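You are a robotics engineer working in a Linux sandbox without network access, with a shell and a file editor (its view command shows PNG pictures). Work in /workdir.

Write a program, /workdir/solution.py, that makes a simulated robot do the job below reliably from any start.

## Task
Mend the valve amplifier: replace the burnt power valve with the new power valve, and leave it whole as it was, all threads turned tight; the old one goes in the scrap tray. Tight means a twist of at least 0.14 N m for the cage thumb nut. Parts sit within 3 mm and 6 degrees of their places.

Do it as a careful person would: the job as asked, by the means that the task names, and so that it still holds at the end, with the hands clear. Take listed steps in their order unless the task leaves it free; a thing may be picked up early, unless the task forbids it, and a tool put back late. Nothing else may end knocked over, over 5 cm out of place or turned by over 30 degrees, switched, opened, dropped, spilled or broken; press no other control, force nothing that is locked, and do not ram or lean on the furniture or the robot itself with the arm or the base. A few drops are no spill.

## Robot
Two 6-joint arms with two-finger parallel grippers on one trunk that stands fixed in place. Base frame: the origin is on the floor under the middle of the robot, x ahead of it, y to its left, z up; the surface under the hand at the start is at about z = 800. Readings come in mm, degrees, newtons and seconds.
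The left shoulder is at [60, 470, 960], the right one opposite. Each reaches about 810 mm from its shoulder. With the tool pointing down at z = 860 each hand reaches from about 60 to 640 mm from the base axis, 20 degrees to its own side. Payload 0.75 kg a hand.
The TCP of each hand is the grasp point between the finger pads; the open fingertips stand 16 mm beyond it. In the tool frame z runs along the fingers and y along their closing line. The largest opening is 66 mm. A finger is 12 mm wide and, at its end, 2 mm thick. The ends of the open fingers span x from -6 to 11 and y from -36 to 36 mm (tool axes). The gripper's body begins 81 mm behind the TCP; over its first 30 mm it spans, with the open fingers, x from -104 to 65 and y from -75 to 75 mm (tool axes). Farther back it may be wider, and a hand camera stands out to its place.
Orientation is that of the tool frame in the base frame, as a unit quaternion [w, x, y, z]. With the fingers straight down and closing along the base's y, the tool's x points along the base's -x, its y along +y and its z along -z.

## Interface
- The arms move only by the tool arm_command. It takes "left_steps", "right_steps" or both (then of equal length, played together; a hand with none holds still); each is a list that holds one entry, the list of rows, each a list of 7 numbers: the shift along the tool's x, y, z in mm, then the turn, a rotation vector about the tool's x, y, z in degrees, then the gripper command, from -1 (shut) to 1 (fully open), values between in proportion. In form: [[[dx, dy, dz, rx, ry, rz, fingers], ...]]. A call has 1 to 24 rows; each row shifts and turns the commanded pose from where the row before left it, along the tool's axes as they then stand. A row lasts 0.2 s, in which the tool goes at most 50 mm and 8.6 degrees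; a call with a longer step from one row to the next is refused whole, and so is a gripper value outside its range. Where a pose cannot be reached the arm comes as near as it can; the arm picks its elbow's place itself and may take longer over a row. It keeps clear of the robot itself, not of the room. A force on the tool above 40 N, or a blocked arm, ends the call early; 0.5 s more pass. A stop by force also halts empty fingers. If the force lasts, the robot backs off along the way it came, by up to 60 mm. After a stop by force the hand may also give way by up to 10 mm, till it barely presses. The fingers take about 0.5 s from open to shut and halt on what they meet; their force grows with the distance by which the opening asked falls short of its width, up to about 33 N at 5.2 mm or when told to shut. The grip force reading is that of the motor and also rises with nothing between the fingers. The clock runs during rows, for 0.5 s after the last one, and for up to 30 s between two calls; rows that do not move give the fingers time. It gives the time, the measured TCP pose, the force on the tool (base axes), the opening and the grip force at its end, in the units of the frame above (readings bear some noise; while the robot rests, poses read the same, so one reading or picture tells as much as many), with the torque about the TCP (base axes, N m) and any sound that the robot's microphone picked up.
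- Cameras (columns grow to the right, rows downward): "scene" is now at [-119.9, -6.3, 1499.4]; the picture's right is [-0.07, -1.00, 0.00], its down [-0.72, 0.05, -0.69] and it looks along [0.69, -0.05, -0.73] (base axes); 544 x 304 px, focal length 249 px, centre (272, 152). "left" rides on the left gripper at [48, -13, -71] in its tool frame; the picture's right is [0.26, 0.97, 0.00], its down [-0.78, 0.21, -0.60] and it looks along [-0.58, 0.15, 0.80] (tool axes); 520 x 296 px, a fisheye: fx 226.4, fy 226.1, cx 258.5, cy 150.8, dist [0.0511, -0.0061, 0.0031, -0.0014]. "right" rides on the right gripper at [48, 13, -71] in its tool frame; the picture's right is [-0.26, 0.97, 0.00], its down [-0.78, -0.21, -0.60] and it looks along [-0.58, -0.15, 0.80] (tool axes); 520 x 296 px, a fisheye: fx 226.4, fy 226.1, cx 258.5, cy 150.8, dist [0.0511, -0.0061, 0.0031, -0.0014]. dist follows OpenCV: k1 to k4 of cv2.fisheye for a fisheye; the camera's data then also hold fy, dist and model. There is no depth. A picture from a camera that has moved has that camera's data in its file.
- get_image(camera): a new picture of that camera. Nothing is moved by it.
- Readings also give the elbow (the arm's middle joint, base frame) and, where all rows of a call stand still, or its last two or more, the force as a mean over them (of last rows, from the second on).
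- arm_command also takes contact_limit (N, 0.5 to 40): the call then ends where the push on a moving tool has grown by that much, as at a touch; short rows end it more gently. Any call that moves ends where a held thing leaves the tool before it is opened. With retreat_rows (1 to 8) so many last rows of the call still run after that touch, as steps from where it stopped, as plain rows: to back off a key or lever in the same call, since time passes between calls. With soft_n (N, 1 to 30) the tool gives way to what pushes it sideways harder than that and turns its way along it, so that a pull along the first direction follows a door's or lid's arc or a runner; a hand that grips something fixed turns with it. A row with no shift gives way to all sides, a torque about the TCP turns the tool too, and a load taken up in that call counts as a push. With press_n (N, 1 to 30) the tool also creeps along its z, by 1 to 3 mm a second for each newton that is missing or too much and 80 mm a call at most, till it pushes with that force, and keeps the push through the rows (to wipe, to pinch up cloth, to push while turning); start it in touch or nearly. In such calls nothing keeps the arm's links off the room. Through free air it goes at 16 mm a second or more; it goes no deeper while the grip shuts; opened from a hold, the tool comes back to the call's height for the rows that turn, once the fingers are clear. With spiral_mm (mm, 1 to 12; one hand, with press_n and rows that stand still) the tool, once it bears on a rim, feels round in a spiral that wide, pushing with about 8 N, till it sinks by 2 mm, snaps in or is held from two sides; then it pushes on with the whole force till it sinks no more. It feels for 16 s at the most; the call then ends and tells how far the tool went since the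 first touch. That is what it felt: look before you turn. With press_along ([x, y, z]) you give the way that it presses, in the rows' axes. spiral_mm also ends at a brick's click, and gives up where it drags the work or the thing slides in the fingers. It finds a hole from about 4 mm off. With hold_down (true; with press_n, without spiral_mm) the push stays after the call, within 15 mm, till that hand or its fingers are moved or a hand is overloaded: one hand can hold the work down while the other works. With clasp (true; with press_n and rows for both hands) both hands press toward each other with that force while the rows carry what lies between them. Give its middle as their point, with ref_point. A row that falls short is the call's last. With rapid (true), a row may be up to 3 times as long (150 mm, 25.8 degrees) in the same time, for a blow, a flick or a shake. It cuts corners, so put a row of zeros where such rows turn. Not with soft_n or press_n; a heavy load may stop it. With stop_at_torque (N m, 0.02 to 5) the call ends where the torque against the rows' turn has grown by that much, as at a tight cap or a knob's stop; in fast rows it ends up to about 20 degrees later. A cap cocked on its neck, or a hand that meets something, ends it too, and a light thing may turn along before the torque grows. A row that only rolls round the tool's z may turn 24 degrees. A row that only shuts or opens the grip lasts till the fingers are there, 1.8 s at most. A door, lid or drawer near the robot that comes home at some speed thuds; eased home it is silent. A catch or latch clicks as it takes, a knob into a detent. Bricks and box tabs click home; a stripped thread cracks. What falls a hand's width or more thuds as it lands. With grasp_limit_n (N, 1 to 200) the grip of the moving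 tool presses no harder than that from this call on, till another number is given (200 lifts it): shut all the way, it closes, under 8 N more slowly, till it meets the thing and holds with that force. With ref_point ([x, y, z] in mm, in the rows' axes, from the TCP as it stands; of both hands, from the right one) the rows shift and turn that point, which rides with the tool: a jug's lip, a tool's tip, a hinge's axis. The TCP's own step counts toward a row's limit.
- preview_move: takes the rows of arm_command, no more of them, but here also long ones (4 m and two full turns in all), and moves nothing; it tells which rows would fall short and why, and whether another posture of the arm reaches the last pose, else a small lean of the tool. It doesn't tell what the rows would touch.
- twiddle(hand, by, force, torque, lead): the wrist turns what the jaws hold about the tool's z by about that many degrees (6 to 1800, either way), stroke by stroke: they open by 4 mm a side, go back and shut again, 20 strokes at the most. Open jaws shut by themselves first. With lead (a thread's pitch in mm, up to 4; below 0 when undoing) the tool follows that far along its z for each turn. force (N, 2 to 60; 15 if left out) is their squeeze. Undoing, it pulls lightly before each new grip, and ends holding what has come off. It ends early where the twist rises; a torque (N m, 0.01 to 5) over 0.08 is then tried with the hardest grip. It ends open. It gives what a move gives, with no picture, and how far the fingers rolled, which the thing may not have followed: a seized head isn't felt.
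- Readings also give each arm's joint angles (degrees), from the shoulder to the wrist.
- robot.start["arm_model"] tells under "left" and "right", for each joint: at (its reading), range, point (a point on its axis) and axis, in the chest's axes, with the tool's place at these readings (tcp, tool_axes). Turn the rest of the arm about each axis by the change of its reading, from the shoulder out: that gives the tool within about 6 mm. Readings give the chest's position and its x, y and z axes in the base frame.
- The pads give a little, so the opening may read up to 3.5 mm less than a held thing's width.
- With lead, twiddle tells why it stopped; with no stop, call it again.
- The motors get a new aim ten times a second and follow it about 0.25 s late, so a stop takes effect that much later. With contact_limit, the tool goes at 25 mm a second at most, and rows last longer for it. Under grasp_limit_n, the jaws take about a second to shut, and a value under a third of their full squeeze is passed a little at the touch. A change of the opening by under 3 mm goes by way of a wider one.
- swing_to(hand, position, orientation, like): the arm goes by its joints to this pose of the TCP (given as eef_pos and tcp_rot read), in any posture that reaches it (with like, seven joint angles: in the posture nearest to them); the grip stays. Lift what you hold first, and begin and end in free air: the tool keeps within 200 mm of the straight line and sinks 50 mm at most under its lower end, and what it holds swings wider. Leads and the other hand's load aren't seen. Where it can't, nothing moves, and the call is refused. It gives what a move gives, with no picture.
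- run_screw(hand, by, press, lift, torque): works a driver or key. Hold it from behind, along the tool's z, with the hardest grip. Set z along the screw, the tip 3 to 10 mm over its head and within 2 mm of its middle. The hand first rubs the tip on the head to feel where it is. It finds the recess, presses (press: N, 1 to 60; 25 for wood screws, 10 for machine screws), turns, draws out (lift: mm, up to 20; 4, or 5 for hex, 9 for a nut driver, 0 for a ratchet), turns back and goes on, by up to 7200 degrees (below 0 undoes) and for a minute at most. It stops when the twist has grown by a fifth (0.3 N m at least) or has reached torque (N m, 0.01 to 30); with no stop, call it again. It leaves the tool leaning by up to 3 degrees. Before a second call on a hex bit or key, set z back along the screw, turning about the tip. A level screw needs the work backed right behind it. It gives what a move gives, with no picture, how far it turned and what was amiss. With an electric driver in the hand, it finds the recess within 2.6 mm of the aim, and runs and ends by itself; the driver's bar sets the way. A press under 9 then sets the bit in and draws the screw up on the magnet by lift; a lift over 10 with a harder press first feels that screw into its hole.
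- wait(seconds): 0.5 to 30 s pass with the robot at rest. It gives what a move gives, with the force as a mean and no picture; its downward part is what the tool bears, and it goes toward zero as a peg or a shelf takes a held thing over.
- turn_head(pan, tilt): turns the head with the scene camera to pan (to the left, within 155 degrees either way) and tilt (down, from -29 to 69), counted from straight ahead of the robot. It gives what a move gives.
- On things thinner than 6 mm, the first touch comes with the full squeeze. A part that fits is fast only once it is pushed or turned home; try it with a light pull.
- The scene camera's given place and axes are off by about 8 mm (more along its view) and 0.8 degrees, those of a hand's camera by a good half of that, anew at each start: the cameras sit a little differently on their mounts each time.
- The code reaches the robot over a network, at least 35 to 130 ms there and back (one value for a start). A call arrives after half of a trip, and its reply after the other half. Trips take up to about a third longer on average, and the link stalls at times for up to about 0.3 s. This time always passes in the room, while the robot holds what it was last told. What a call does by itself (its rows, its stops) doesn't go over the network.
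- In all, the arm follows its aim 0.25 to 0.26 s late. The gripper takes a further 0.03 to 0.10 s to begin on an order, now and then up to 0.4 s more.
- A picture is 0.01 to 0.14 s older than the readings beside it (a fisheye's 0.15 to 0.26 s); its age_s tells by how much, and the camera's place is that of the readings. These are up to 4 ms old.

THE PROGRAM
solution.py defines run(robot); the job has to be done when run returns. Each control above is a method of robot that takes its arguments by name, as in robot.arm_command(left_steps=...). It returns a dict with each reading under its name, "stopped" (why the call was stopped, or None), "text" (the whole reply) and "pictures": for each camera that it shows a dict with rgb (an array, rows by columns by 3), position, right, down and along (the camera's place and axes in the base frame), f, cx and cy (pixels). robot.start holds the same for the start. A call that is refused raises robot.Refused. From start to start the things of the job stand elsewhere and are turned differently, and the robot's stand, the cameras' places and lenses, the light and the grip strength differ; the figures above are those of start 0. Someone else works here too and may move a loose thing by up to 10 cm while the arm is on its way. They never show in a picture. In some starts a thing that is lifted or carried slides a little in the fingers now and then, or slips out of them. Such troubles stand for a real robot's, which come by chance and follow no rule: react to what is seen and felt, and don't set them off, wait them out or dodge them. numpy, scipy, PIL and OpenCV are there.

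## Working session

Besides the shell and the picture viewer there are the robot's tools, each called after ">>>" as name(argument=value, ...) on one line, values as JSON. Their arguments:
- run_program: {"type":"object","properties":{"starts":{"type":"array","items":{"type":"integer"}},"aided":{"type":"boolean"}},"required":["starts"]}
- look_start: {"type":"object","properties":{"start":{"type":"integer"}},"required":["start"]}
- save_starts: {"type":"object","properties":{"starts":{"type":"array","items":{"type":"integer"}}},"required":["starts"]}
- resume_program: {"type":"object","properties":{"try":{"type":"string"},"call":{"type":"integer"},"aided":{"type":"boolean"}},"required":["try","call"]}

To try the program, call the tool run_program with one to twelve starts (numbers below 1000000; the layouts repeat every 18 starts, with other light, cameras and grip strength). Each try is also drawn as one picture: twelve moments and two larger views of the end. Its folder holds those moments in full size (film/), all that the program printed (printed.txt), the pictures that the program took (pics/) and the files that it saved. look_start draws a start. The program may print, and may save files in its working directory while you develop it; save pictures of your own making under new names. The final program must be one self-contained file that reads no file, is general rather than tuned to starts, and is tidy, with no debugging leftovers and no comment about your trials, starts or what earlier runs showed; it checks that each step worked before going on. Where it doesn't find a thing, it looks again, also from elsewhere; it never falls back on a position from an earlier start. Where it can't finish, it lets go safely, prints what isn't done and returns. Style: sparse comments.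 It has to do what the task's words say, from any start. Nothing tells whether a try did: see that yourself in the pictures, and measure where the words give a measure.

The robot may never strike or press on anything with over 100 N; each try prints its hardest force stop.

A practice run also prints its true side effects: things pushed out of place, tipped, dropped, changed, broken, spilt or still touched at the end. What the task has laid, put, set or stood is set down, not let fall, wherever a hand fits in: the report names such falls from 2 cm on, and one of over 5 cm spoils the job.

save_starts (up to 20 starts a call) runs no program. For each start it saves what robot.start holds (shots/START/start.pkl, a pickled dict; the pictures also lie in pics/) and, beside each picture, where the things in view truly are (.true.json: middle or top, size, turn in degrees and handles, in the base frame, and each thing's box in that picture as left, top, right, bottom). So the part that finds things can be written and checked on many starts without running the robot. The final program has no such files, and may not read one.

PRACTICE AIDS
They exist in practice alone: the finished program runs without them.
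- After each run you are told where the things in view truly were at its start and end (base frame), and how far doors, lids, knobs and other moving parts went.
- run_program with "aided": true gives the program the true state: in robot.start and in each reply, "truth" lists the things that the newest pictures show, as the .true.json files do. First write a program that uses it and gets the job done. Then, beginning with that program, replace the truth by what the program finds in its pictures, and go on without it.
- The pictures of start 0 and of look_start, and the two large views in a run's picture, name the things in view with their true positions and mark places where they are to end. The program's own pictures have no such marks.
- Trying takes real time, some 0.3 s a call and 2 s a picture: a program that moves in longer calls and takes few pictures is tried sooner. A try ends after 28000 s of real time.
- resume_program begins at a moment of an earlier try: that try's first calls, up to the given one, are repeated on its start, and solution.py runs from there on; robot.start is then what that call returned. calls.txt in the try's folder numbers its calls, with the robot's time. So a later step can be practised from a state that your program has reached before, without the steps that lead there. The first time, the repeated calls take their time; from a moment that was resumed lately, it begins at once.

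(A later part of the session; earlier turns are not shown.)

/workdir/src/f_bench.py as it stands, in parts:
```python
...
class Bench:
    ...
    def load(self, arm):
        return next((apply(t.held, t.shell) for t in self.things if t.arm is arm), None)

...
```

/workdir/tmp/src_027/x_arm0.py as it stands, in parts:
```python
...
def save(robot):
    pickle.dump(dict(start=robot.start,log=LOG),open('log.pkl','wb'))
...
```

```bash
cd /workdir && cat src/f_bench.py src/g_hands.py
```

```text
class Thing:
    """A loose thing. It stands at T or rides in an arm's hand at held. If it is astray, T is where it was last."""

    def __init__(self, name, shape, T=None):
        self.name, self.shape, self.T = name, shape, T
        self.shell = shell(shape.hulls, 8)
        self.centre = shape.solids[0].points.mean(0)
        self.arm, self.held, self.astray = None, None, T is None
        self.home, self.scenes, self.missed = T, [], []


class Obstacles:
    def __init__(self, solids):
        self.planes = np.vstack([s.planes - (0, 0, 0, s.radius) for s in solids]).astype(np.float32)
        self.starts = np.cumsum([0] + [len(s.planes) for s in solids[:-1]])

    def distance(self, points):
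        heights = self.planes[:, :3] @ points.T.astype(np.float32) + self.planes[:, 3:]
        return np.maximum.reduceat(heights, self.starts).min(0)

    def room(self, arm, q, opening, load=None, extra=0.0):
        """The least gap round the hand, its load and the forearm, as a share of the gap that is needed there."""
        T, joints, _ = arm.kin.frames(q + arm.errors[:6])
        hand = np.vstack([PALM, JAWS + np.outer(np.sign(JAWS[:, 1]), EY) * (opening / 2 - 10)])
        needed = 1.2 + 0.045 * (TIP - hand[:, 2])
        if load is not None:
            hand, needed = np.vstack([hand, load]), np.r_[needed, np.full(len(load), 3.0)]
        points, needed = np.vstack([apply(T, hand), np.linspace(joints[2], joints[3], 8)]), np.r_[needed, np.full(8, 60)]
        to_room = self.distance(apply(arm.stand(arm.errors), points)) / (needed + extra)
        return min(to_room.min(), (OWN_BODY.distance(points[:len(hand)]) / (8 + extra / 2)).min())


OWN_BODY = Obstacles(BODY)


class Bench:
    """What stands where, and how the hands get about among it. One hand is out at a time."""

    def __init__(self, robot):
        self.robot = robot
        self.arms = [Arm(robot, side) for side in SIDES]
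        self.board = Thing("board", Shape(GROUND, GROUND + [MAT, HOLDER], [], []), pose())
        self.amp = Thing("amplifier", AMPLIFIER, pose())
        self.things = [self.board, self.amp]

    def hulls(self, *but):
        return [s for t in self.things if t.T is not None and t not in but for s in placed(t.shape.hulls, t.T)]

    def obstacles(self, *but):
        return Obstacles(KEEP_OUT + self.hulls(*but))

    def scenery(self, view, but=None):
        known = [(t, t.arm.tool @ t.held if t.arm else t.T) for t in self.things if not t.astray and t is not but]
        return view.hand + [s for t, T in known for s in placed(t.shape.hulls, T)]

    def level(self, point):
        """The height of the surface under a point."""
        x, y, _ = apply(inv(self.amp.T), point)
        if abs(x - 20) < 66 and abs(y) < 104.5:
            return DECK
        return BOARD if abs(point[0] - 5) < 110 and abs(point[1]) < 270 else BENCH

    def shift(self, thing, T):
        """Notes a thing's new pose. What stands on the amplifier goes with it."""
        if thing is self.amp:
            for other in self.things:
                if other.T is not None and other.T[2, 3] > DECK - 5:
                    other.T = T @ inv(thing.T) @ other.T
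        thing.T, thing.astray = T, False

    def load(self, arm):
        return next((apply(t.held, t.shell) for t in self.things if t.arm is arm), None)

    def route(self, arm, q):
        """A way by the joints, with the shoulder lifted on the way by as much as it takes."""
        obstacles, load = self.obstacles(), self.load(arm)
        room = lambda joints, extra=0: obstacles.room(arm, joints, arm.opening, load, extra)
        least = min(1.0, room(arm.q) - 0.1, room(q) - 0.1)
        t, ways = (1 - np.cos(np.linspace(0, np.pi, 45)[:, None])) / 2, []
        for lift in (0, 3, 6, 10, 14, 19, 25, 32, 40):
            path = arm.q + (3 - 2 * t) * t * t * (q - arm.q) - lift * np.sqrt(np.abs(np.sin(np.pi * t))) * np.eye(6)[1]
            poses = [arm.kin.forward(p) for p in path]
            along = np.r_[0, np.cumsum([np.hypot(*np.multiply(apart(A, B), (1, 4.5))) for A, B in zip(poses, poses[1:])])]
            extra = np.minimum(0.2 * np.minimum(along, along[-1] - along), 20)
            if path[:, 1].min() > arm.kin.low[1] + 2:
                ways.append((min(map(room, path, extra)), path, along))
                if ways[-1][0] >= least:
                    break
        gap, path, along = max(ways, key=lambda way: way[0])
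        if gap < least - 0.45:
            raise Trouble(f"there is no free way for the {arm.side} hand")
        count = int(along[-1] / 33) + 2
        marks = np.r_[0.3, 1:count, count - 0.3, count] / count * along[-1]
        return np.array([np.interp(marks, along, column) for column in path.T]).T

    def park(self, arm):
        if arm.out:
            arm.follow(self.route(arm, arm.home))

    def bring(self, arm, T, opening=None):
        for other in self.arms:
            if other is not arm:
                self.park(other)
        if opening and abs(opening - arm.opening) > 1.5:
            arm.grip(opening)
        arm.follow(self.route(arm, arm.joints(T)))

    def clear_of(self, arm, T):
        """The nearest pose where the hand is clear of everything: over T with a load, else straight behind it."""
        obstacles, load, best = self.obstacles(), self.load(arm), T
        for mm in range(10, 160, 5):
            P = backed(T, mm) if load is None else raised(T, mm)
            q = arm.joints(P)
            if arm.kin.margin(q) < 0:
                break
            best = P
            if min(obstacles.room(arm, q, opening, load, 9) for opening in (0, arm.opening)) >= 1:
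                break
        return best

    def withdraw(self, arm):
        arm.move(self.clear_of(arm, arm.tool), 10)

    def look(self, arm):
        """A picture, in which the amplifier is followed too, since it slides at a light push."""
        view, T = arm.picture(), self.amp.T
        others, pivot = self.scenery(view, self.amp) + placed(FITTINGS, T), apply(T, EZ * DECK)
        lever = np.eye(6)
        lever[:3, 3:] = np.cross(pivot - view.T[:3, 3], np.eye(3))
        shake = lever @ spread(0.3, 0.1) @ lever.T

        def follow(mm, degrees, spans, start=None):
            slide = spread((mm, mm, 0), (0, 0, degrees))
            found = fit([(view, others)], CHASSIS, T, pivot, slide + shake, spans, start)
            return found._replace(T=twist(slide @ np.linalg.solve(slide + shake, move_about(found.T @ inv(T), pivot)), pivot) @ T)

        found = follow(0.4, 0.15, (4, 3, 2.5))
        if found.total > 50 and found.share < 0.6:
            start = best_move(view, placed(CHASSIS, T), others, lattice((15, 15, 0, 0, 0, 8), (1.5, 1.5, 1, 1, 1, 1)), pivot)[0] @ T
            wide = follow(6, 3, (5, 4, 3, 2.5), start)
            if wide.count > 40 and wide.share > max(0.6, found.share + 0.2):
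                found = wide
        view.amp = found
        if found.count >= 25 and found.share >= 0.55:
            self.shift(self.amp, found.T)
        return view

    def vantage(self, point, distance, unlike=(), but=None):
        """Brings a camera to see a point from the handiest side that differs from the given directions."""
        obstacles, screens, options = self.obstacles(), self.obstacles(but), []
        for arm, yaw, tilt in itertools.product(self.arms, range(0, 360, 20), (-25, -10, 5, 20)):
            R = rot(EZ, yaw) @ rot(EY, -tilt) @ DOWN
            T, along = arm.aim(point, distance, R), R @ arm.nominal_mount[:3, 2]
            q = arm.joints(T)
            if arm.kin.margin(q) > 4 and obstacles.room(arm, q, 66, self.load(arm), 20) > 1:
                hidden = screens.distance(point - np.outer(np.arange(25, distance, 10), along)).min() < 10
                alike = sum(max(along @ d - 0.75, 0) for d in unlike)
                busy = any(other.out for other in self.arms if other is not arm) + 9 * (self.load(arm) is not None)
                options.append((np.abs(q - arm.q).sum() / 300 + abs(tilt) / 40 + 4 * hidden + 12 * alike + busy, arm, T))
        if not options:
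            if distance > 600:
                raise Trouble("no camera can get a view there")
            return self.vantage(point, distance + 40, unlike, but)
        _, arm, T = min(options, key=lambda option: option[0])
        self.bring(arm, T)
        if self.load(arm) is None and arm.opening < 60:
            arm.grip(66)
        return arm

    def peek(self, point, distance, unlike=(), but=None):
        return self.look(self.vantage(np.array(point, float), distance, unlike, but))

    def candidates(self, thing, view):
        others, obstacles = self.scenery(view, thing), Obstacles(self.hulls(thing, *(t for t in self.things if t.astray)))
        found = [(score, T) for score, T in sightings(view, thing.shape, others, self.level)
                 if -140 < T[0, 3] < 330 and obstacles.distance(apply(T, thing.shell)).min() > -9]
        for rise in () if thing.home is None else (0, 5, 10):
            T = raised(self.amp.T @ thing.home, rise)
            T = fit([(view, others)], thing.shape.solids, T, T[:3, 3], spread((1, 1, 3), 0.03), (6, 4, 3, 2.5)).T
            found.append((resemblance(view, placed(thing.shape.solids, T), others), T))
        return sorted((sighting for sighting in found if sighting[0] > 0.25), key=lambda sighting: -sighting[0])

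    def confirm(self, thing, point):
        """Takes two close looks at a sighting, and keeps the pose that best suits both."""
        distance, views, poses = 110 + np.ptp(thing.shell, axis=0).max() * 0.8, [], []
        for _ in range(2):
            views.append(self.peek(point, distance, [v.T[:3, 2] for v in views], thing))
            poses += [T for _, T in self.candidates(thing, views[-1]) if np.linalg.norm(apply(T, thing.centre) - point) < 40]
            if not poses:
                return False
            point = apply(poses[0], thing.centre)
        scenes = [(view, self.scenery(view, thing)) for view in views]

        def judge(T):
            T = refine(scenes, thing.shape, T, 3).T
            scores = [resemblance(view, placed(thing.shape.solids, T), others) for view, others in scenes]
            return (max(scores) + np.mean(scores)) / 2, T

        score, T = max(map(judge, poses), key=lambda verdict: verdict[0])
        if score > 0.47:
            self.shift(thing, T)
            thing.scenes = scenes
        return score > 0.47

    def find(self, thing):
        """Searches outward from where the thing was last, and then again from other sides."""
        last = SEARCH[0] if thing.T is None else tuple(apply(thing.T, thing.centre))
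        points, seen = sorted({last, *SEARCH}, key=lambda p: np.linalg.norm(np.subtract(p, last))), {}
        for _ in range(3):
            rejected = []
            for point in points:
                view = self.peek(point, 280, seen.setdefault(point, []), thing)
                seen[point].append(view.T[:3, 2])
                for score, T in self.candidates(thing, view):
                    spot = apply(T, thing.centre)
                    if score > 0.33 and all(np.linalg.norm(spot - other) > 30 for other in rejected):
                        if self.confirm(thing, spot):
                            return
                        rejected.append(spot)
        raise Lost(f"the {thing.name} can't be found")

    def calibrate(self, arm):
        """Learns an arm's errors from views of the amplifier in postures as unlike as can be."""
        obstacles = Obstacles(KEEP_OUT + self.hulls() + [box((-130, 400), (-400, 400), (BENCH, 890))])
        poses = [arm.aim(np.array((15, 0, 870)), 260, rot(EZ, yaw) @ rot(EY, lean) @ rot(EZ, roll) @ DOWN)
                 for yaw in range(0, 360, 45) for lean in (10, 35, 60) for roll in range(0, 360, 30)]
        tried, views = [], []
        while len(views) < 10:
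            if len(tried) > len(views) + 8:
                raise Lost(f"the {arm.side} camera doesn't recognise the amplifier")
            doubt, options = 1 / (1 + len(views)), []
            for T in poses:
                q = arm.joints(T)
                steep = (T @ arm.nominal_mount)[2, 2] < -0.45 - 0.35 * doubt
                if steep and arm.kin.margin(q) > 6 and obstacles.room(arm, q, 66, None, 15 + 30 * doubt) > 1:
                    options.append((min([np.linalg.norm(q - other) for other in tried] + [200]) - np.linalg.norm(q - arm.q) / 4, T))
            self.bring(arm, max(options, key=lambda option: option[0])[1])
            tried.append(arm.q)
            view = arm.picture()
            if arm.learn_amplifier(view, 12 * doubt):
                views.append(view)
        arm.cov = arm.DOUBT
        arm.learn_fingers(views[0])
        for view in views:
            arm.learn_amplifier(view)


class Hands(Bench):
    """Picks things up and puts them down. A goal is a pose on a base, with a cost."""

    def effort(self, arm, T, shape, obstacles, least=1.0, near=None):
        """How awkward a pose of the tool is; infinite if it, or the way to it, is out of reach or blocked."""
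        if T[2, 2] > 0.2:
            return np.inf
        postures = []
        for P in (T, backed(T, 20), backed(T, 40), raised(T, shape.rise)):
            postures.append(arm.joints(P, postures[0] if postures else None))
            if arm.kin.margin(postures[-1]) < least:
                return np.inf
        rooms = []
        for q in postures:
            rooms.append(obstacles.room(arm, q, shape.opening))
            if rooms[-1] < least:
                return np.inf
        way = 0 if near is None else np.abs(postures[0] - near).max() / 500
        return 4 / min(map(arm.kin.margin, postures)) + 1 / min(rooms) + way

    def best_goal(self, thing, arm, grip, base, goals, obstacles, least, near):
        best = np.inf, None
        for T, cost in sorted(goals, key=lambda goal: goal[1]):
            if cost + 0.3 < best[0]:
                cost += self.effort(arm, base @ T @ grip, thing.shape, obstacles, least, near)
                if cost < best[0]:
                    best = cost, T
        return best

    def plan(self, thing, base, goals, least=1.0):
        """The arm, the grip and the thing's turn that best suit both taking it and giving it to one of the goals."""
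        shape, obstacles, best, lowest = thing.shape, self.obstacles(thing), None, np.inf
        for (grip, cost), arm in itertools.product(sorted(shape.grips, key=lambda g: g[1]), self.arms):
            cost += 0.2 * (not arm.out)
            if cost + 0.8 > lowest:
                continue
            takes = [thing.T @ spin(turn) @ grip for turn in shape.turns]
            costs = [cost + self.effort(arm, T, shape, obstacles, least) + sum(apart(T, other)[1] < 25 for other in thing.missed) for T in takes]
            take = takes[int(np.argmin(costs))]
            if min(costs) < lowest:
                total = min(costs) + self.best_goal(thing, arm, grip, base.T, goals, obstacles, least, arm.joints(take))[0]
                if total < lowest:
                    best, lowest = (arm, grip, take @ inv(grip)), total
        return best

    def check(self, thing, view, mm=3.0):
        """Follows a small move of a resting thing; after a larger one it is astray."""
        shape, others, centre = thing.shape, self.scenery(view, thing), apply(thing.T, thing.centre)
        scenes = thing.scenes[-2:] + [(view, others)]
        T = refine(scenes, shape, thing.T, 0.4 if self.is_home(thing) else mm, 0.4).T
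        found = fit(scenes[-1:], shape.solids, T, centre, spread(0.03, 0.01), (2.5,))
        round_about = len(shape.turns) > 2 and T[2, 2] > 0.7
        moves = lattice((18, 18, 0, 0, 0, 0 if round_about else 12), (1.5, 1.5, 1, 1, 1, 3))
        moved = refine(scenes[-1:], shape, best_move(view, placed(shape.solids, thing.T), others, moves, centre)[0] @ thing.T, 2, 0.4)
        self.found, self.slid = found, moved
        if moved.share > found.share + 0.15:
            found, scenes = moved, scenes[-1:]
        alike = shape is CAGE or resemblance(view, placed(shape.solids, found.T), others) > 0.15
        if found.share < 0.3 or found.count < 10 or not alike or np.linalg.norm(apply(found.T, thing.centre) - centre) > 8:
            thing.astray = True
            raise Trouble(f"the {thing.name} is not where it was")
        thing.T, thing.scenes = found.T, scenes

    def is_home(self, thing):
        return thing.home is not None and apart(self.amp.T @ thing.home, thing.T)[0] < 2.5

    def check_held(self, thing):
        """Looks at how the thing sits between the fingers, and follows a clear slide of it."""
        arm = thing.arm
        view = self.look(arm)
        if abs(arm.opening - thing.shape.width) > 4:
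            raise Trouble(f"the {thing.name} has slipped from the fingers")
        T, R, pads = arm.tool @ thing.held, arm.tool[:3, :3], apply(arm.tool, (PAD, 0, 8))
        scenes, solids = [(view, self.scenery(view, thing))], thing.shape.solids
        found = fit(scenes, solids, T, pads, spread(0.2, (0.1, 0.3, 0.1), R), (3, 2.5))
        start = best_move(view, placed(solids, T), scenes[0][1], lattice((8, 0, 8, 0, 16, 0), (1, 1, 1, 1, 1, 1), R), pads)[0] @ T
        slid = fit(scenes, solids, T, pads, spread((3, 0.3, 3), (0.3, 5, 0.3), R), (5, 4, 3, 2.5), start)
        self.found, self.slid = found, slid
        if slid.share > max(0.4, found.share + 0.15):
            found = slid
        if found.share > 0.35:
            thing.held = inv(arm.tool) @ found.T
        return view

    def reach(self, thing, arm, grip):
        """Brings the open fingers round the thing, looking at it on the way."""
        planned = thing.T
        self.bring(arm, self.clear_of(arm, thing.T @ grip), thing.shape.opening)
        self.check(thing, self.look(arm))
        if (np.array(apart(planned, thing.T)) > (5, 8)).any():
            raise Trouble(f"the {thing.name} has moved")
        arm.move(self.clear_of(arm, thing.T @ grip), within=1.5)
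        arm.move(backed(thing.T @ grip, 6), 8, 1.2)
        self.check(thing, self.look(arm), 1.5)
        arm.move(thing.T @ grip, 8, 0.7)

    def close(self, thing, arm):
        arm.grip(0, grasp_limit_n=thing.shape.force)
        if abs(arm.opening - thing.shape.width) > 4:
            thing.missed.append(arm.tool)
            arm.grip(thing.shape.opening)
            raise Trouble(f"the fingers did not get a proper hold of the {thing.name}")
        thing.held = inv(arm.tool) @ thing.T
        thing.held[1, 3] -= apply(thing.held, EZ * (inv(thing.held)[2, 3]))[1]
        thing.T, thing.arm, thing.scenes, thing.missed = None, arm, [], []

    def pick(self, thing, plan):
        arm, grip, thing.T = plan
        self.reach(thing, arm, grip)
        self.close(thing, arm)
        start = arm.tool
        for height in (12, 18, 24, 30):
            arm.lean_on(raised(start, height), 3)
            if arm.tool[2, 3] > start[2, 3] + 3:
                return self.withdraw(arm)
        arm.lean_on(start)
        self.release(thing, start @ thing.held)
        raise Trouble(f"the {thing.name} does not come free")

    def release(self, thing, T):
        arm, thing.T, thing.arm = thing.arm, T, None
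        arm.grip(thing.shape.opening)
        return arm

    def lower(self, thing, goal, height):
        """Lets the thing down till it bears; returns how high over the goal that was."""
        arm = thing.arm
        for h in np.arange(height - 4, -8, -2.0):
            arm.lean_on(raised(goal, h) @ inv(thing.held))
            left = (arm.tool @ thing.held)[2, 3] - goal[2, 3]
            if arm.force[2] > 5.5 and left > h + 0.5:
                break
        return left

    def let_down(self, thing):
        """Sets a thing down on whatever is under it."""
        T = thing.arm.tool @ thing.held
        height = apply(T, thing.shell)[:, 2].min() - self.level(T[:3, 3])
        return self.release(thing, raised(T, self.lower(thing, raised(T, -height), height) - height))

    def goes_in(self, thing, goal, entry):
        """Lowers a thing onto its studs or into its socket. A valve is home only once it has snapped."""
        arm = thing.arm
        arm.heard = ""
        left = self.lower(thing, goal, entry + 4)
        if thing.shape is CAGE:
            return left < 2.5
        for depth in (5, 9, 13, 17):
            if left < 7 and "snap" not in arm.heard and arm.force[2] < 18:
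                arm.lean_on(raised(goal, -depth) @ inv(thing.held))
        return "snap" in arm.heard

    def put(self, thing, base, goals, entry=0.0):
        """Sets the held thing down, or so many mm deep into its place; where it catches, tries a little to the side."""
        arm, obstacles = thing.arm, self.obstacles()
        self.check_held(thing)
        for lift in (0,) if entry else (0, 4, 8):
            goal = self.best_goal(thing, arm, inv(thing.held), pose(EZ * lift) @ base.T, goals, obstacles, 0.4, arm.q)[1]
            if goal is not None:
                break
        else:
            return None
        self.bring(arm, self.clear_of(arm, raised(base.T @ goal, lift) @ inv(thing.held)))
        view = self.check_held(thing)
        if base not in (self.board, self.amp):
            self.check(base, view)
        across = unit(arm.tool[:3, 1] * (1, 1, 0))
        for x, y in OFFSETS if entry else OFFSETS[:1]:
            aim = lambda height: pose(x * np.cross(across, EZ) + y * across + height * EZ) @ base.T @ goal
            arm.move(aim(entry + lift + 6) @ inv(thing.held), 8, 1.0)
            self.check_held(thing)
            arm.move(aim(entry + lift + 4) @ inv(thing.held), 4, 0.5 if entry else 1.0)
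            if self.goes_in(thing, aim(0), entry) if entry else self.lower(thing, aim(0), lift + 4) < lift + 9:
                return self.release(thing, base.T @ goal)
        raise Trouble(f"the {thing.name} does not go into its place")
```

```bash
cd /workdir && cat src/h_job.py src/x_log.py
```

```text
def turned(T, turns=VALVE.turns[::2], cost=0.0):
    return [(T @ spin(turn), cost) for turn in turns]


def share_of(view, points, *colours):
    """For each point, whether it shows one of the colours."""
    tone = sample(view.tone, view.project(points)[:, None])[:, 0] - view.cast
    return np.max([likeness(tone, *np.float32(COLOURS[colour])) for colour in colours], 0)


class Job(Hands):
    def __init__(self, robot):
        super().__init__(robot)
        self.cage = Thing("cage", CAGE, pose(EZ * DECK))
        # A nut is taken so turned that the hand's camera and motor keep clear of the cage.
        self.nuts = [Thing("thumb nut", NUT, pose((0, y, FOOT), rot(EZ, -90 * np.sign(y)))) for y in STUDS]
        self.valves = [Thing("power valve", VALVE, pose((0, y, SEAT))) for y in SOCKETS]
        self.tray, self.new = Thing("scrap tray", TRAY), Thing("new valve", VALVE)
        self.things += [self.cage, self.tray, self.new] + self.nuts + self.valves
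        self.old = None

    def steps(self):
        return ([("find the amplifier", self.locate), ("find the scrap tray", partial(self.find, self.tray)),
                 ("find the new valve", partial(self.find, self.new))] +
                [("take a thumb nut off", partial(self.unscrew, nut)) for nut in self.nuts] +
                [("lift the cage off", self.park_cage), ("tell which valve is burnt", self.tell_valves),
                 ("put the burnt valve in the tray", self.scrap), ("fit the new valve", self.fit_valve),
                 ("put the cage back", self.fit_cage)] +
                [("screw a thumb nut on tight", partial(self.screw, nut)) for nut in self.nuts])

    def locate(self):
        for arm in self.arms:
            for roll in (0, 40, -40, 80):
                arm.swing(arm.home + roll * np.eye(6)[5])
                if arm.learn_fingers(arm.picture()):
                    break
            else:
                raise Lost(f"the {arm.side} camera doesn't show the fingers")
        for pan, tilt in ((5, 50), (25, 55), (-20, 55), (0, 40), (0, 62)):
            self.robot.turn_head(pan=pan, tilt=tilt)
            T = find_board(View(self.robot.get_image(camera="scene")["pictures"]["scene"]))
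            if T is not None:
                break
        else:
            raise Lost("the amplifier is not in sight")
        for arm in self.arms:
            arm.nominal_stand = inv(T)
        for arm in self.arms:
            self.calibrate(arm)

    def spots(self, thing):
        """A base and the goals on it where a thing can wait, with a good gap to the other loose things."""
        if thing.shape is NUT:
            spots = [(pose((x, 0, DECK - FOOT)) @ thing.home, cost) for x, cost in ((36, 0), (58, 0.5), (-30, 1))]
            return self.amp, [goal for T, cost in spots for goal in turned(T, (0, 20, -20), cost)]
        if thing.shape is CAGE:
            places = [(5, y, BOARD) for y in (180, 205, 230)] + [(0, y, BENCH) for y in (-340, -390, -440)]
            spots, turns = [(pose(p, rot(EZ, yaw)), 0) for p in places for yaw in (90, -90)], [0]
        else:
            places = [(x, y, BOARD) for x in (-45, 50) for y in (-215, 200)] + [(x, y, BENCH) for x in (-45, 50) for y in (-335, -420)]
            spots = [(pose(p, rot(EZ, 180 + yaw)) @ VALVE.rests[1], abs(yaw) / 60) for p in places for yaw in range(-90, 91, 30)]
            turns = VALVE.turns[::2]
        loose = Obstacles([HOLDER] + self.hulls(thing, self.board))
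        gaps = [loose.distance(apply(T, thing.shell)).min() for T, _ in spots]
        return self.board, [goal for (T, cost), gap in zip(spots, gaps) if gap > 15 for goal in turned(T, turns, cost + 30 / gap)]

    def set_aside(self, thing):
        self.leave(thing, self.put(thing, *self.spots(thing)) or self.let_down(thing))

    def leave(self, thing, arm):
        self.withdraw(arm)
        self.check(thing, self.look(arm))

    def move(self, thing, base, goals, entry=0.0):
        """Takes a thing to one of the goals. Where one grip won't do, sets it aside for another."""
        if base.astray:
            self.find(base)
        if thing.arm is None:
            if thing.astray:
                self.find(thing)
            for place, least in itertools.product(((base, goals), self.spots(thing)), (1.0, 0.45)):
                if plan := self.plan(thing, *place, least):
                    break
            else:
                thing.astray = True
                raise Trouble(f"the {thing.name} is out of reach")
            self.pick(thing, plan)
        arm = self.put(thing, base, goals, entry)
        if arm is None:
            self.set_aside(thing)
            raise Trouble(f"the {thing.name} needs another grip")
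        return arm

    def rise(self, nut):
        """How high a nut stands over the cage's foot; None if it is not on its stud."""
        if nut.astray:
            self.find(nut)
        if nut.T is not None:
            x, y, z = (inv(self.amp.T @ nut.home) @ nut.T)[:3, 3]
            return z if np.hypot(x, y) < 3 and z < 7 and nut.T[2, 2] > 0.9 else None

    def centre_on(self, nut, arm, expected):
        """Measures a nut's rise, and sets the fingers round it."""
        view = self.look(arm)
        T = raised(self.amp.T @ nut.home, expected)
        found = fit([(view, self.scenery(view, nut))], NUT.solids, T, T[:3, 3], spread((0.5, 0.5, 3), 0.03), (6, 4, 3, 2.5))
        if found.share < 0.35:
            nut.astray = True
            raise Trouble("the thumb nut is not on its stud")
        nut.T = found.T
        arm.move(nut.T @ NUT.grips[0][0], 5, 0.7)
        return nut.T[2, 3] - FOOT

    def strokes(self, arm, way, count, pinch=17.0):
        """Turns a nut by strokes as long as the cage allows. A slight pinch slips once the nut bears."""
        loose, tight = 27 / 33 - 1, pinch / 33 - 1
        turns = [-15.5] + [-15.5, -15.2, 0, 15.2, 15.5, 15.3, 0, -15.3] * count + [0] * 4
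        turns[-6:-4] = 7.7, 0.1
        jaws = [loose] + ([loose] + [tight] * 4 + [loose] * 3) * count + [loose] * 4
        arm.send([arm.command @ spin(way * turn) for turn in turns], jaws, grasp_limit_n=200)

    def comes_off(self, nut, arm):
        arm.grip(0)
        start = arm.tool
        for height in (3, 6, 9):
            arm.lean_on(raised(start, height))
            if arm.force[2] < -6:
                arm.lean_on(start)
                arm.grip(27)
                return False
            if arm.tool[2, 3] > start[2, 3] + 3:
                break
        nut.T = arm.tool @ inv(start) @ nut.T
        self.close(nut, arm)
        self.withdraw(arm)
        return True

    def reach_stud(self, nut):
        grip, obstacles = NUT.grips[0][0], self.obstacles(nut)
        nut.T = raised(self.amp.T @ nut.home, self.rise(nut))
        costs = [self.effort(arm, nut.T @ grip, NUT, obstacles, 0.4) + 0.2 * (not arm.out) for arm in self.arms]
        if min(costs) == np.inf:
            raise Lost("a thumb nut is out of reach")
        arm = self.arms[int(np.argmin(costs))]
        self.reach(nut, arm, grip)
        return arm

    def unscrew(self, nut):
        if self.rise(nut) is not None:
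            arm = self.reach_stud(nut)
            rise = self.centre_on(nut, arm, self.rise(nut))
            for _ in range(20):
                if rise > 4.7 and self.comes_off(nut, arm):
                    break
                count = int(np.clip((5.3 - rise) / RISE, 4, 15))
                self.strokes(arm, -1, count)
                rise = self.centre_on(nut, arm, min(rise + RISE * count, 5.3))
            else:
                raise Trouble("the thumb nut does not come off")
        self.leave(nut, self.move(nut, *self.spots(nut)))

    def screw(self, nut):
        arm = self.move(nut, self.amp, [(raised(nut.home, 4.4), 0)]) if self.rise(nut) is None else self.reach_stud(nut)
        rise = self.centre_on(nut, arm, nut.T[2, 3] - FOOT)
        for _ in range(20):
            if rise < 0.8 and self.tighten(arm):
                self.centre_on(nut, arm, 0)
                return self.withdraw(arm)
            count = int(np.clip(rise / RISE, 5, 15))
            self.strokes(arm, 1, count, 17 if rise > 2 else 18.5)
            rise = self.centre_on(nut, arm, max(rise - RISE * count, 0))
        raise Trouble("the thumb nut does not get tight")

    def tighten(self, arm):
        """Strokes with the full grip, till the twist is well over what is asked, also less what stays when let go."""
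        middle, twist = arm.command, 0.0
        for needed in (0.25, 0.25, 0.22, 0.2):
            arm.send([middle @ spin(-12)] * 2)
            arm.grip(0)
            for turn in range(-8, 13, 4):
                arm.send([middle @ spin(turn)] * 2)
                twist = arm.torque[2]
                if twist > 0.28:
                    break
            arm.grip(27)
            twist -= max(arm.torque[2], 0)
            if not 0.08 < twist < needed:
                break
        arm.send([middle] * 2)
        return twist >= needed

    def park_cage(self):
        self.leave(self.cage, self.move(self.cage, *self.spots(self.cage)))

    def tell_valves(self):
        """A burnt valve has a white top."""
        seen = []
        for _ in range(4):
            view = self.peek(apply(self.amp.T, EZ * (SEAT + 60)), 200, seen)
            seen.append(view.T[:3, 2])
            white = [share_of(view, apply(valve.T, ring(5, 76)), "white").mean() for valve in self.valves]
            if abs(white[0] - white[1]) > 0.4:
                self.old = self.valves[int(np.argmax(white))]
                self.old.name, self.old.shape = "burnt valve", BURNT
                return
        raise Lost("neither valve looks burnt")

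    def tray_is_filled(self):
        view = self.peek(apply(self.tray.T, self.tray.centre), 220, but=self.tray)
        self.check(self.tray, view)
        points = apply(self.tray.T, list(itertools.product(range(-48, 49, 4), range(-32, 33, 4), [14])))
        rays = view.rays(view.project(points))
        seen = view.shows(view.project(points)) & np.isinf([s.hit(view.T[:3, 3], rays) for s in view.hand]).all(0)
        self.filled = (seen & (share_of(view, points, "red", "maroon") < 0.5)).sum()
        return self.filled > 35

    def scrap(self):
        lying = [pose(EZ * 4, rot(EZ, yaw + end)) @ VALVE.rests[1] for yaw in (0, 20, -20) for end in (0, 180)]
        if self.tray.astray:
            self.find(self.tray)
        if self.old.arm or not self.tray_is_filled():
            self.withdraw(self.move(self.old, self.tray, [goal for T in lying for goal in turned(T)]))
            if not self.tray_is_filled():
                self.old.astray = True
                raise Trouble("the burnt valve is not in the tray")

    def fit_valve(self):
        self.new.home = self.old.home
        self.leave(self.new, self.move(self.new, self.amp, turned(self.new.home), 11))

    def fit_cage(self):
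        self.leave(self.cage, self.move(self.cage, self.amp, [(self.cage.home, 0)], 9.2))

    def recover(self):
        """Takes stock of the hands after a trouble, and draws them clear."""
        for arm in self.arms:
            if arm.out:
                arm.settle()
                for thing in self.things:
                    if thing.arm is arm and abs(arm.opening - thing.shape.width) > 4:
                        T = arm.tool @ thing.held
                        thing.T, thing.arm, thing.astray = pose((*T[:2, 3], self.level(T[:3, 3]))), None, True
                self.withdraw(arm)

    def attempt(self, step):
        for left in reversed(range(10)):
            try:
                if left < 9:
                    self.recover()
                return step()
            except (Trouble, self.robot.Refused) as trouble:
                print("trouble:", trouble)
                if not left:
                    raise Lost(trouble)

    def finish(self):
        self.recover()
        for thing in self.things:
            if thing.arm:
                self.set_aside(thing)
        for arm in self.arms:
            self.park(arm)


def run(robot):
    job = Job(robot)
    steps = job.steps() + [("draw the hands clear", job.finish)]
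    while steps:
        try:
            job.attempt(steps[0][1])
            steps.pop(0)
        except Lost as reason:
            print(f"Giving up, as {reason}. Not done: {'; '.join(name for name, _ in steps)}.")
            steps = steps[1:][-1:]


import os, pickle, traceback, time, json
np.set_printoptions(precision=2, suppress=True, linewidth=200)
RESUME = json.load(open('/workdir/resume.json')) if os.path.exists('/workdir/resume.json') else None
LOG, STATE, LIVE, FIRST, JOB, STEP = [], {}, {}, [], [], [0]
SHAPES = dict(AMPLIFIER=AMPLIFIER, CAGE=CAGE, NUT=NUT, VALVE=VALVE, BURNT=BURNT, TRAY=TRAY)
def snapshot():
    s = {k: {a: b for a, b in vars(o).items() if a not in ('robot', 'reply', 'kin', 'found', 'arms')} for k, o in LIVE.items()}
    if JOB:
        j = JOB[0]
        s['things'] = [dict({a: b for a, b in vars(t).items() if a not in ('shape', 'arm', 'shell', 'scenes')}, arm=t.arm and t.arm.side, shape=([k for k, v in SHAPES.items() if v is t.shape] + [None])[0]) for t in j.things]
        s['job'] = dict(old=j.old and j.things.index(j.old), step=STEP[0], rest={a: b for a, b in vars(j).items() if type(b) in (np.ndarray, float, int, bool, tuple)})
    return pickle.dumps(s)
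def saved():
    return pickle.loads(pickle.load(open('/workdir/runs/%s/state.pkl' % RESUME[0], 'rb'))[RESUME[1]])
_init = Arm.__init__
def init(self, robot, side):
    if RESUME:
        now = robot.start; robot.start = pickle.load(open('/workdir/runs/%s/log.pkl' % RESUME[0], 'rb'))['start']
        _init(self, robot, side); FIRST.append(robot.start); robot.start = now
        vars(self).update(saved()[side])
    else:
        _init(self, robot, side)
    LIVE[side] = self
Arm.__init__ = init
_jinit = Job.__init__
def jinit(self, robot):
    _jinit(self, robot); JOB.append(self)
    if RESUME:
        s = saved()
        for t, d in zip(self.things, s['things']):
            shape = SHAPES.get(d['shape'], t.shape); vars(t).update(d); t.shape = shape; t.scenes = []; t.arm = d['arm'] and LIVE[d['arm']]
        self.old = s['job']['old'] and self.things[s['job']['old']]; vars(self).update(s['job']['rest']); STEP[0] = s['job']['step']
Job.__init__ = jinit
_steps = Job.steps
def steps(self):
    def marked(k, name, f):
        STEP[0] = k; note('== [%d] t=%.0f step %d %s' % (self.robot.n, self.robot.clock, k, name)); return f()
    all_ = [(name, partial(marked, k, name, f)) for k, (name, f) in enumerate(_steps(self))]
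    return all_[STEP[0]:(RESUME[2] if RESUME and len(RESUME) > 2 else None)]
Job.steps = steps
OUT = open("notes.txt", "w")
def note(*a):
    print(*a, file=OUT, flush=True)
def truth(r, name):
    t = r['truth']; t = t['things'] if isinstance(t, dict) else t
    return [x for x in t if x['name'] == name and 'centre' in x]
class Proxy:
    def __init__(s, robot):
        s._r = robot; s.start = robot.start; s.Refused = robot.Refused; s.n = RESUME[1] if RESUME else 0; s.clock = 0
    def __getattr__(s, name):
        def call(**kw):
            STATE[s.n] = snapshot()
            try:
                r = getattr(s._r, name)(**kw)
            except s.Refused as e:
                note('  [%d] REFUSED' % s.n, name, e); raise
            s.n += 1; s.clock = r.get('clock') or s.clock
            LOG.append(dict(kind='call', n=s.n, name=name, kw=kw, r=r))
            if r.get('stopped'): note('  [%d] STOPPED' % s.n, r['stopped'])
            if r.get('heard'): note('  [%d] SOUND' % s.n, r['heard'])
            return r
        return call
_picture = Arm.picture
def picture(self):
    v = _picture(self)
    LOG.append(dict(kind='look', n=self.robot.n, side=self.side, T=v.T, tool=self.tool, mount=self.mount(self.errors), errors=self.errors.copy(), opening=self.opening, sure=True, stand=self.stand(self.errors), q=self.q))
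    return v
Arm.picture = picture
_look = Bench.look
def look(self, arm):
    v = _look(self, arm)
    note('  [%d] look' % self.robot.n, arm.side, v.amp.count, round(v.amp.share, 2), 'tool', arm.tool[:3, 3], 'amp', show(self.amp.T))
    return v
Bench.look = look
_cal = Bench.calibrate
def cal(self, arm):
    _cal(self, arm); e = arm.errors
    note('  [%d] calibrated' % self.robot.n, arm.side, e[:6], arm.stand(e)[:3, 3], e[12:15], np.degrees(e[15:]))
Bench.calibrate = cal
def show(x):
    if isinstance(x, Thing): return x.name
    if isinstance(x, View): return ''
    if isinstance(x, Arm): return x.side
    if isinstance(x, np.ndarray) and x.shape == (4, 4): return 'T%s/%s' % (x[:3, 3], np.degrees(log(x[:3, :3])).round(1))
    if isinstance(x, (list, tuple)): return '[%d]' % len(x) if len(x) > 4 else '(' + ' '.join(map(show, x)) + ')'
    return '%.2f' % x if isinstance(x, float) else str(x)
def traced(cls, name):
    f = getattr(cls, name)
    def g(self, *a, **k):
        try:
            r = f(self, *a, **k)
        except (Trouble, Lost) as e:
            note('  [%d] %s !! %r' % (self.robot.n, name, e)); raise
        th = [x for x in a if isinstance(x, Thing)]
        arm = [x for x in self.arms if x.out]
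        note('  [%d] %s(%s) -> %s' % (self.robot.n, name, ' '.join(show(x) for x in a if not isinstance(x, (list, np.ndarray))), show(r)), *([('T=' + show(th[0].T)) if th[0].T is not None else 'held=' + show(inv(th[0].held)) if th[0].arm else 'lost'] if th else []),
             *(['F', arm[0].force, 'o', arm[0].opening] if arm and name in ('close', 'lower', 'comes_off', 'check_held') else []),
             *(['fit', self.found.count, round(self.found.share, 2)] if name.startswith('check') else []),
             *(['slid', round(self.slid.share, 2), np.array(apart(self.slid.T, self.found.T))] if name.startswith('check') else []), *([self.filled] if name == 'tray_is_filled' else []))
        return r
    setattr(cls, name, g)
for cls, names in ((Bench, 'confirm find'), (Hands, 'plan check check_held close lower goes_in put'), (Job, 'centre_on comes_off tighten recover tray_is_filled')):
    for name in names.split():
        if hasattr(cls, name): traced(cls, name)
_run = run
def run(robot):
    p = Proxy(robot)
    try:
        _run(p)
    except Exception:
        note(traceback.format_exc()); print(traceback.format_exc()[-600:])
    finally:
        note('calls', p.n, 'cpu', time.process_time(), 'clock', p.clock)
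        STATE[p.n] = snapshot(); pickle.dump(STATE, open('state.pkl', 'wb'))
        pickle.dump(dict(start=FIRST[0] if FIRST else robot.start, log=LOG), open('log.pkl', 'wb'))
```

```bash
cd /workdir && cat dbg.py plantest.py; cat shots/12/pics/*right*.true.json | head -80; ls shots/12/pics
```

```text
from dev import *
import sys
exec(src('a_base','b_cam','c_fit','d_things','e_arm','f_bench','g_hands','h_job'))
G=globals(); SH=dict(AMPLIFIER=AMPLIFIER, CAGE=CAGE, NUT=NUT, VALVE=VALVE, BURNT=BURNT, TRAY=TRAY)
_c={}
def data(run):
    if run not in _c: _c[run]=load(run),pickle.load(open(f'/workdir/runs/{run}/state.pkl','rb'))
    return _c[run]
def job_at(run,n):
    """state after call n (and the computing that followed it)"""
    D,S=data(run); s=pickle.loads(S[n])
    class R:
        start=D['start']; Refused=KeyError
    j=Job(R)
    for a in j.arms:
        vars(a).update(s[a.side])
    for t,d in zip(j.things,s['things']):
        shape=SH.get(d['shape'],t.shape); vars(t).update(d); t.shape=shape; t.arm=d['arm'] and j.arms[SIDES.index(d['arm'])]
    j.old=s['job']['old'] and j.things[s['job']['old']]; vars(j).update(s['job']['rest'])
    return j
def call(run,n): return [e for e in data(run)[0]['log'] if e['kind']=='call' and e['n']==n][0]
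def view_at(run,n):
    D,S=data(run); e=[e for e in D['log'] if e['kind']=='look' and e['n']==n][0]; r=call(run,n)['r']
    v=View(r['pictures'][e['side']]); v.T=e['T']; v.tool=e['T']@inv(e['mount']); v.hand=placed(fingers(e['opening']),v.tool); v.sure=e['sure']; v.side=e['side']; v.truth=r.get('truth'); v.e=e
    return v
def look_ns(run,lo=0,hi=10**9): return [e['n'] for e in data(run)[0]['log'] if e['kind']=='look' and lo<=e['n']<=hi]
def tr(r,name):
    t=r['truth'] if isinstance(r,dict) and 'truth' in r else r; t=t['things'] if isinstance(t,dict) else t
    return [x for x in t if x['name']==name and 'centre' in x]
def draw(run,n,who=None,s=2,box=None,amp=False):
    j=job_at(run,n); v=view_at(run,n)
    who=dict(amp=1,cage=2,tray=3,new=4,n0=5,n1=6,old=7,good=8)[who]; t=j.things[who]
    T=t.T if t.T is not None else v.tool@t.held
    return overlay(G,v,placed(t.shape.solids,T),j.scenery(v,j.things[who])+(placed(FITTINGS,T) if who==1 else []),s,box=box)
def ents(run,lo,hi):
    for e in data(run)[0]['log']:
        if e['kind']=='call' and lo<=e['n']<=hi: yield e
from dbg import *
import json,time,sys
from multiprocessing import Pool
AX={8:(-18,103),9:(117,92),12:(81,91)}
def setup(s):
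    class R: start=pickle.load(open(f'shots/{s}/start.pkl','rb'))
    A=[t for c in ('scene','left','right') for t in json.load(open(f'shots/{s}/pics/000_{c}.true.json'))['things']]
    c=np.array([t['centre'] for t in A if t['name']=='valve cage'][0])*(1,1,0)
    j=Job(R)
    for a in j.arms: a.nominal_stand=pose(-c); a.q=a.home
    tv=[t for t in A if t['name']=='power valve' and np.hypot(*(t['centre']-c)[:2])>40][0]
    tt=[t for t in A if t['name']=='scrap tray' and 'top' in t][0]
    j.shift(j.tray,pose(np.array(tt['top'])-c-(0,0,4.7),rot(EZ,tt['yaw'])))
    j.shift(j.new,pose(tv['centre']-c,rot(EZ,tv['yaw'])@rot(EX,tv['tilt']) if s not in AX else rot(EZ,AX[s][0])@rot(EY,AX[s][1]))@pose((0,0,-39.5)))
    if tv['tilt']>45:
        z=j.new.T[:3,2]; y=unit(np.cross(EZ,z)); j.new.T[:3,:3]=np.c_[np.cross(y,z),y,z]
    return j,c
def desc(j,th,base,goals):
    for k,(place,least) in enumerate(itertools.product(((base,goals),j.spots(th)),(1.0,0.45))):
        if p:=j.plan(th,*place,least): break
    else: return 'NONE',None
    arm,grip,T=p
    c,g=j.best_goal(th,arm,grip,place[0].T,place[1],j.obstacles(th),least,arm.joints(T@grip))
    lean=np.degrees(np.arctan2(-grip[2,0],-grip[2,2]))
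    return f'{["","tight ","STAGE ","STAGE tight "][k]}{arm.side[0]}{lean:.0f}@{grip[2,3]:.0f}/{c:.1f}',place[0].T@g
LY=[g for T in [pose(EZ * 4, rot(EZ, yaw + end)) @ VALVE.rests[1] for yaw in (0, 20, -20) for end in (0, 180)] for g in turned(T)]
def one(s):
    j,c=setup(s); o=[f'{s} {c[:2]}']; t0=time.time()
    for nut,y in zip(j.nuts,STUDS): nut.T=pose((36,y,DECK))
    d,g=desc(j,j.cage,*j.spots(j.cage)); o+=['cage',d,str(g[:2,3])]; j.cage.T=g
    j.old=j.valves[0]; d,g=desc(j,j.old,j.tray,LY); o+=['old',d]; j.old.T=g
    d,g=desc(j,j.new,j.amp,turned(j.old.home)); o+=['new',d]
    if 'STAGE' in d:
        j.new.T=g; o+=[str(g[:3,3]),str(g[:3,2]),desc(j,j.new,j.amp,turned(j.old.home))[0]]
    j.new.T=j.old.home
    o+=['back',desc(j,j.cage,j.amp,[(j.cage.home,0)])[0],'%.0fs'%(time.time()-t0)]
    return ' '.join(o)
if __name__=='__main__': print('\n'.join(Pool(2).map(one,[int(a) for a in sys.argv[1:]] or range(18),1)))
{"time_s": 0.0, "things": [{"name": "valve cage", "centre": [455.0, 180.0, 900.0], "size": [200.0, 52.0, 94.0], "yaw": -90.0, "tilt": 0, "foot_top_z": [853.0, 947.0], "box": [416, 102, 467, 185]}, {"name": "power valve", "centre": [455.0, 207.0, 895.0], "size": [30.0, 30.0, 79.0], "yaw": -90.0, "tilt": 0, "foot_top_z": [855.0, 934.0]}, {"name": "power valve", "centre": [674.0, -59.0, 815.0], "size": [30.0, 30.0, 79.0], "yaw": -9.0, "tilt": 91, "foot_top_z": [795.0, 835.0], "box": [276, 213, 312, 227]}, {"name": "cage thumb nut", "centre": [455.0, 268.0, 864.0], "size": [22.0, 22.0, 14.0], "yaw": -90.0, "tilt": 0, "foot_top_z": [857.0, 871.0]}, {"name": "cage thumb nut", "centre": [455.0, 92.0, 864.0], "size": [22.0, 22.0, 14.0], "yaw": -90.0, "tilt": 0, "foot_top_z": [857.0, 871.0]}, {"name": "burnt power valve", "centre": [455.0, 153.0, 895.0], "size":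 [30.0, 30.0, 79.0], "yaw": -90.0, "tilt": 0, "foot_top_z": [855.0, 934.0]}, {"name": "scrap tray", "top": [427.0, -31.0, 813.0], "size": [110.0, 80.0], "yaw": 47.0}, {"name": "scrap tray", "centre": [427.0, -31.0, 821.0], "size": [120.0, 90.0, 25.0], "yaw": 47.0, "tilt": 0, "foot_top_z": [809.0, 834.0], "box": [235, 89, 328, 167]}, {"name": "valve amplifier", "centre": [475.0, 180.0, 854.0], "size": [210.0, 132.0, 90.0], "yaw": -90.0, "tilt": 0, "foot_top_z": [809.0, 899.0], "box": [345, 63, 474, 181]}, {"name": "amplifier service board", "centre": [460.0, 180.0, 812.0], "size": [540.0, 220.0, 25.0], "yaw": -90.0, "tilt": 0, "foot_top_z": [800.0, 825.0], "box": [228, -23, 529, 191]}, {"name": "pick punch lever", "centre": [653.0, -150.0, 880.0], "handles": [[595.0, -150.0, 890.0]], "moves": "turns", "axis": [0.0, -1.0, 0.0], "pivot": [745.0, -150.0, 878.0], "now": -0.0, "shut_open": [0.0, 10.0], "box": [229, 225, 272, 267]}, {"name": "guitar bridge", "centre": [630.0, 75.0, 806.0], "size": [70.0, 22.0, 13.0], "yaw": -90.0, "tilt": 0, "foot_top_z": [800.0, 813.0], "box": [333, 183, 366, 200]}, {"name": "plastic card", "centre": [640.0, -40.0, 801.0], "size": [85.0, 54.0, 1.0], "yaw": -89.0, "tilt": 0, "foot_top_z": [800.0, 801.0], "box": [277, 193, 320, 215]}]}000_left.json
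000_left.png
000_left.true.json
000_right.json
000_right.png
000_right.true.json
000_scene.json
000_scene.png
000_scene.true.json
```

```bash
cd /workdir && python3 -c "
from PIL import Image
im=Image.open('shots/12/pics/000_right.png'); a=im.crop((220,170,380,270)).resize((960,600),Image.LANCZOS); b=im.resize((1040,592),Image.LANCZOS)
o=Image.new('RGB',(1040,1200)); o.paste(b,(0,0)); o.paste(a,(0,596)); o.save('tmp/a.png')"
python3 - <<'E'
import json,numpy as np
for s in range(18):
    A=[t for c in ('scene','left','right') for t in json.load(open(f'/workdir/shots/{s}/pics/000_{c}.true.json'))['things']]
    c=np.array([t['centre'] for t in A if t['name']=='valve cage'][0])*(1,1,0)
    tv=[t for t in A if t['name']=='power valve' and np.hypot(*(t['centre']-c)[:2])>40][0]
    tt=[t for t in A if t['name']=='scrap tray' and 'top' in t][0]
    print(s,c[:2],'valve',tv['centre']-c,tv['yaw'],tv['tilt'],'tray',np.array(tt['top'])-c,tt['yaw'])
E
```

```text
0 [355.  80.] valve [ 135. -223.  839.] 159.0 0 tray [  -3. -222.  813.] 121.0
1 [405. 180.] valve [-79.  80. 824.] -135.0 92 tray [ -35. -200.  813.] -90.0
2 [355.  30.] valve [  56. -230.  823.] 170.0 92 tray [ -35. -200.  813.] -90.0
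3 [405. 130.] valve [-80. -93. 824.] -171.0 92 tray [ -35. -200.  813.] -90.0
4 [355.  80.] valve [-25. 149. 824.] 81.0 92 tray [  26. -240.  813.] 6.0
5 [405. -20.] valve [-89.  32. 824.] -171.0 92 tray [ -35. -200.  813.] -90.0
6 [355.  80.] valve [135. -97. 839.] 122.0 0 tray [ -35. -200.  813.] -90.0
7 [355.  80.] valve [131. -98. 839.] 144.0 0 tray [ -28. -206.  813.] -79.0
8 [355.  80.] valve [ 137. -154.  819.] 72.0 103 tray [ -35. -200.  813.] -90.0
9 [355. 180.] valve [ 166. -166.  815.] 27.0 94 tray [ -35. -200.  813.] -90.0
10 [405.  30.] valve [ 138. -210.  839.] 102.0 0 tray [ -35. -200.  813.] -90.0
11 [355.  80.] valve [-88.   4. 823.] -97.0 93 tray [ -35. -200.  813.] -90.0
12 [455. 180.] valve [ 219. -239.  815.] -9.0 91 tray [ -28. -211.  813.] 47.0
13 [355.  80.] valve [127. -71. 839.] 127.0 0 tray [ -35. -200.  813.] -90.0
14 [355.  30.] valve [-84. -48. 824.] 16.0 92 tray [ -35. -200.  813.] -90.0
15 [405.  30.] valve [-87. 127. 823.] -91.0 93 tray [ -35. -200.  813.] -90.0
16 [355.  30.] valve [ 150. -189.  839.] 62.0 0 tray [ -35. -200.  813.] -90.0
17 [355. -20.] valve [ 105. -173.  824.] -19.0 92 tray [ -34. -185.  813.] 97.0
```

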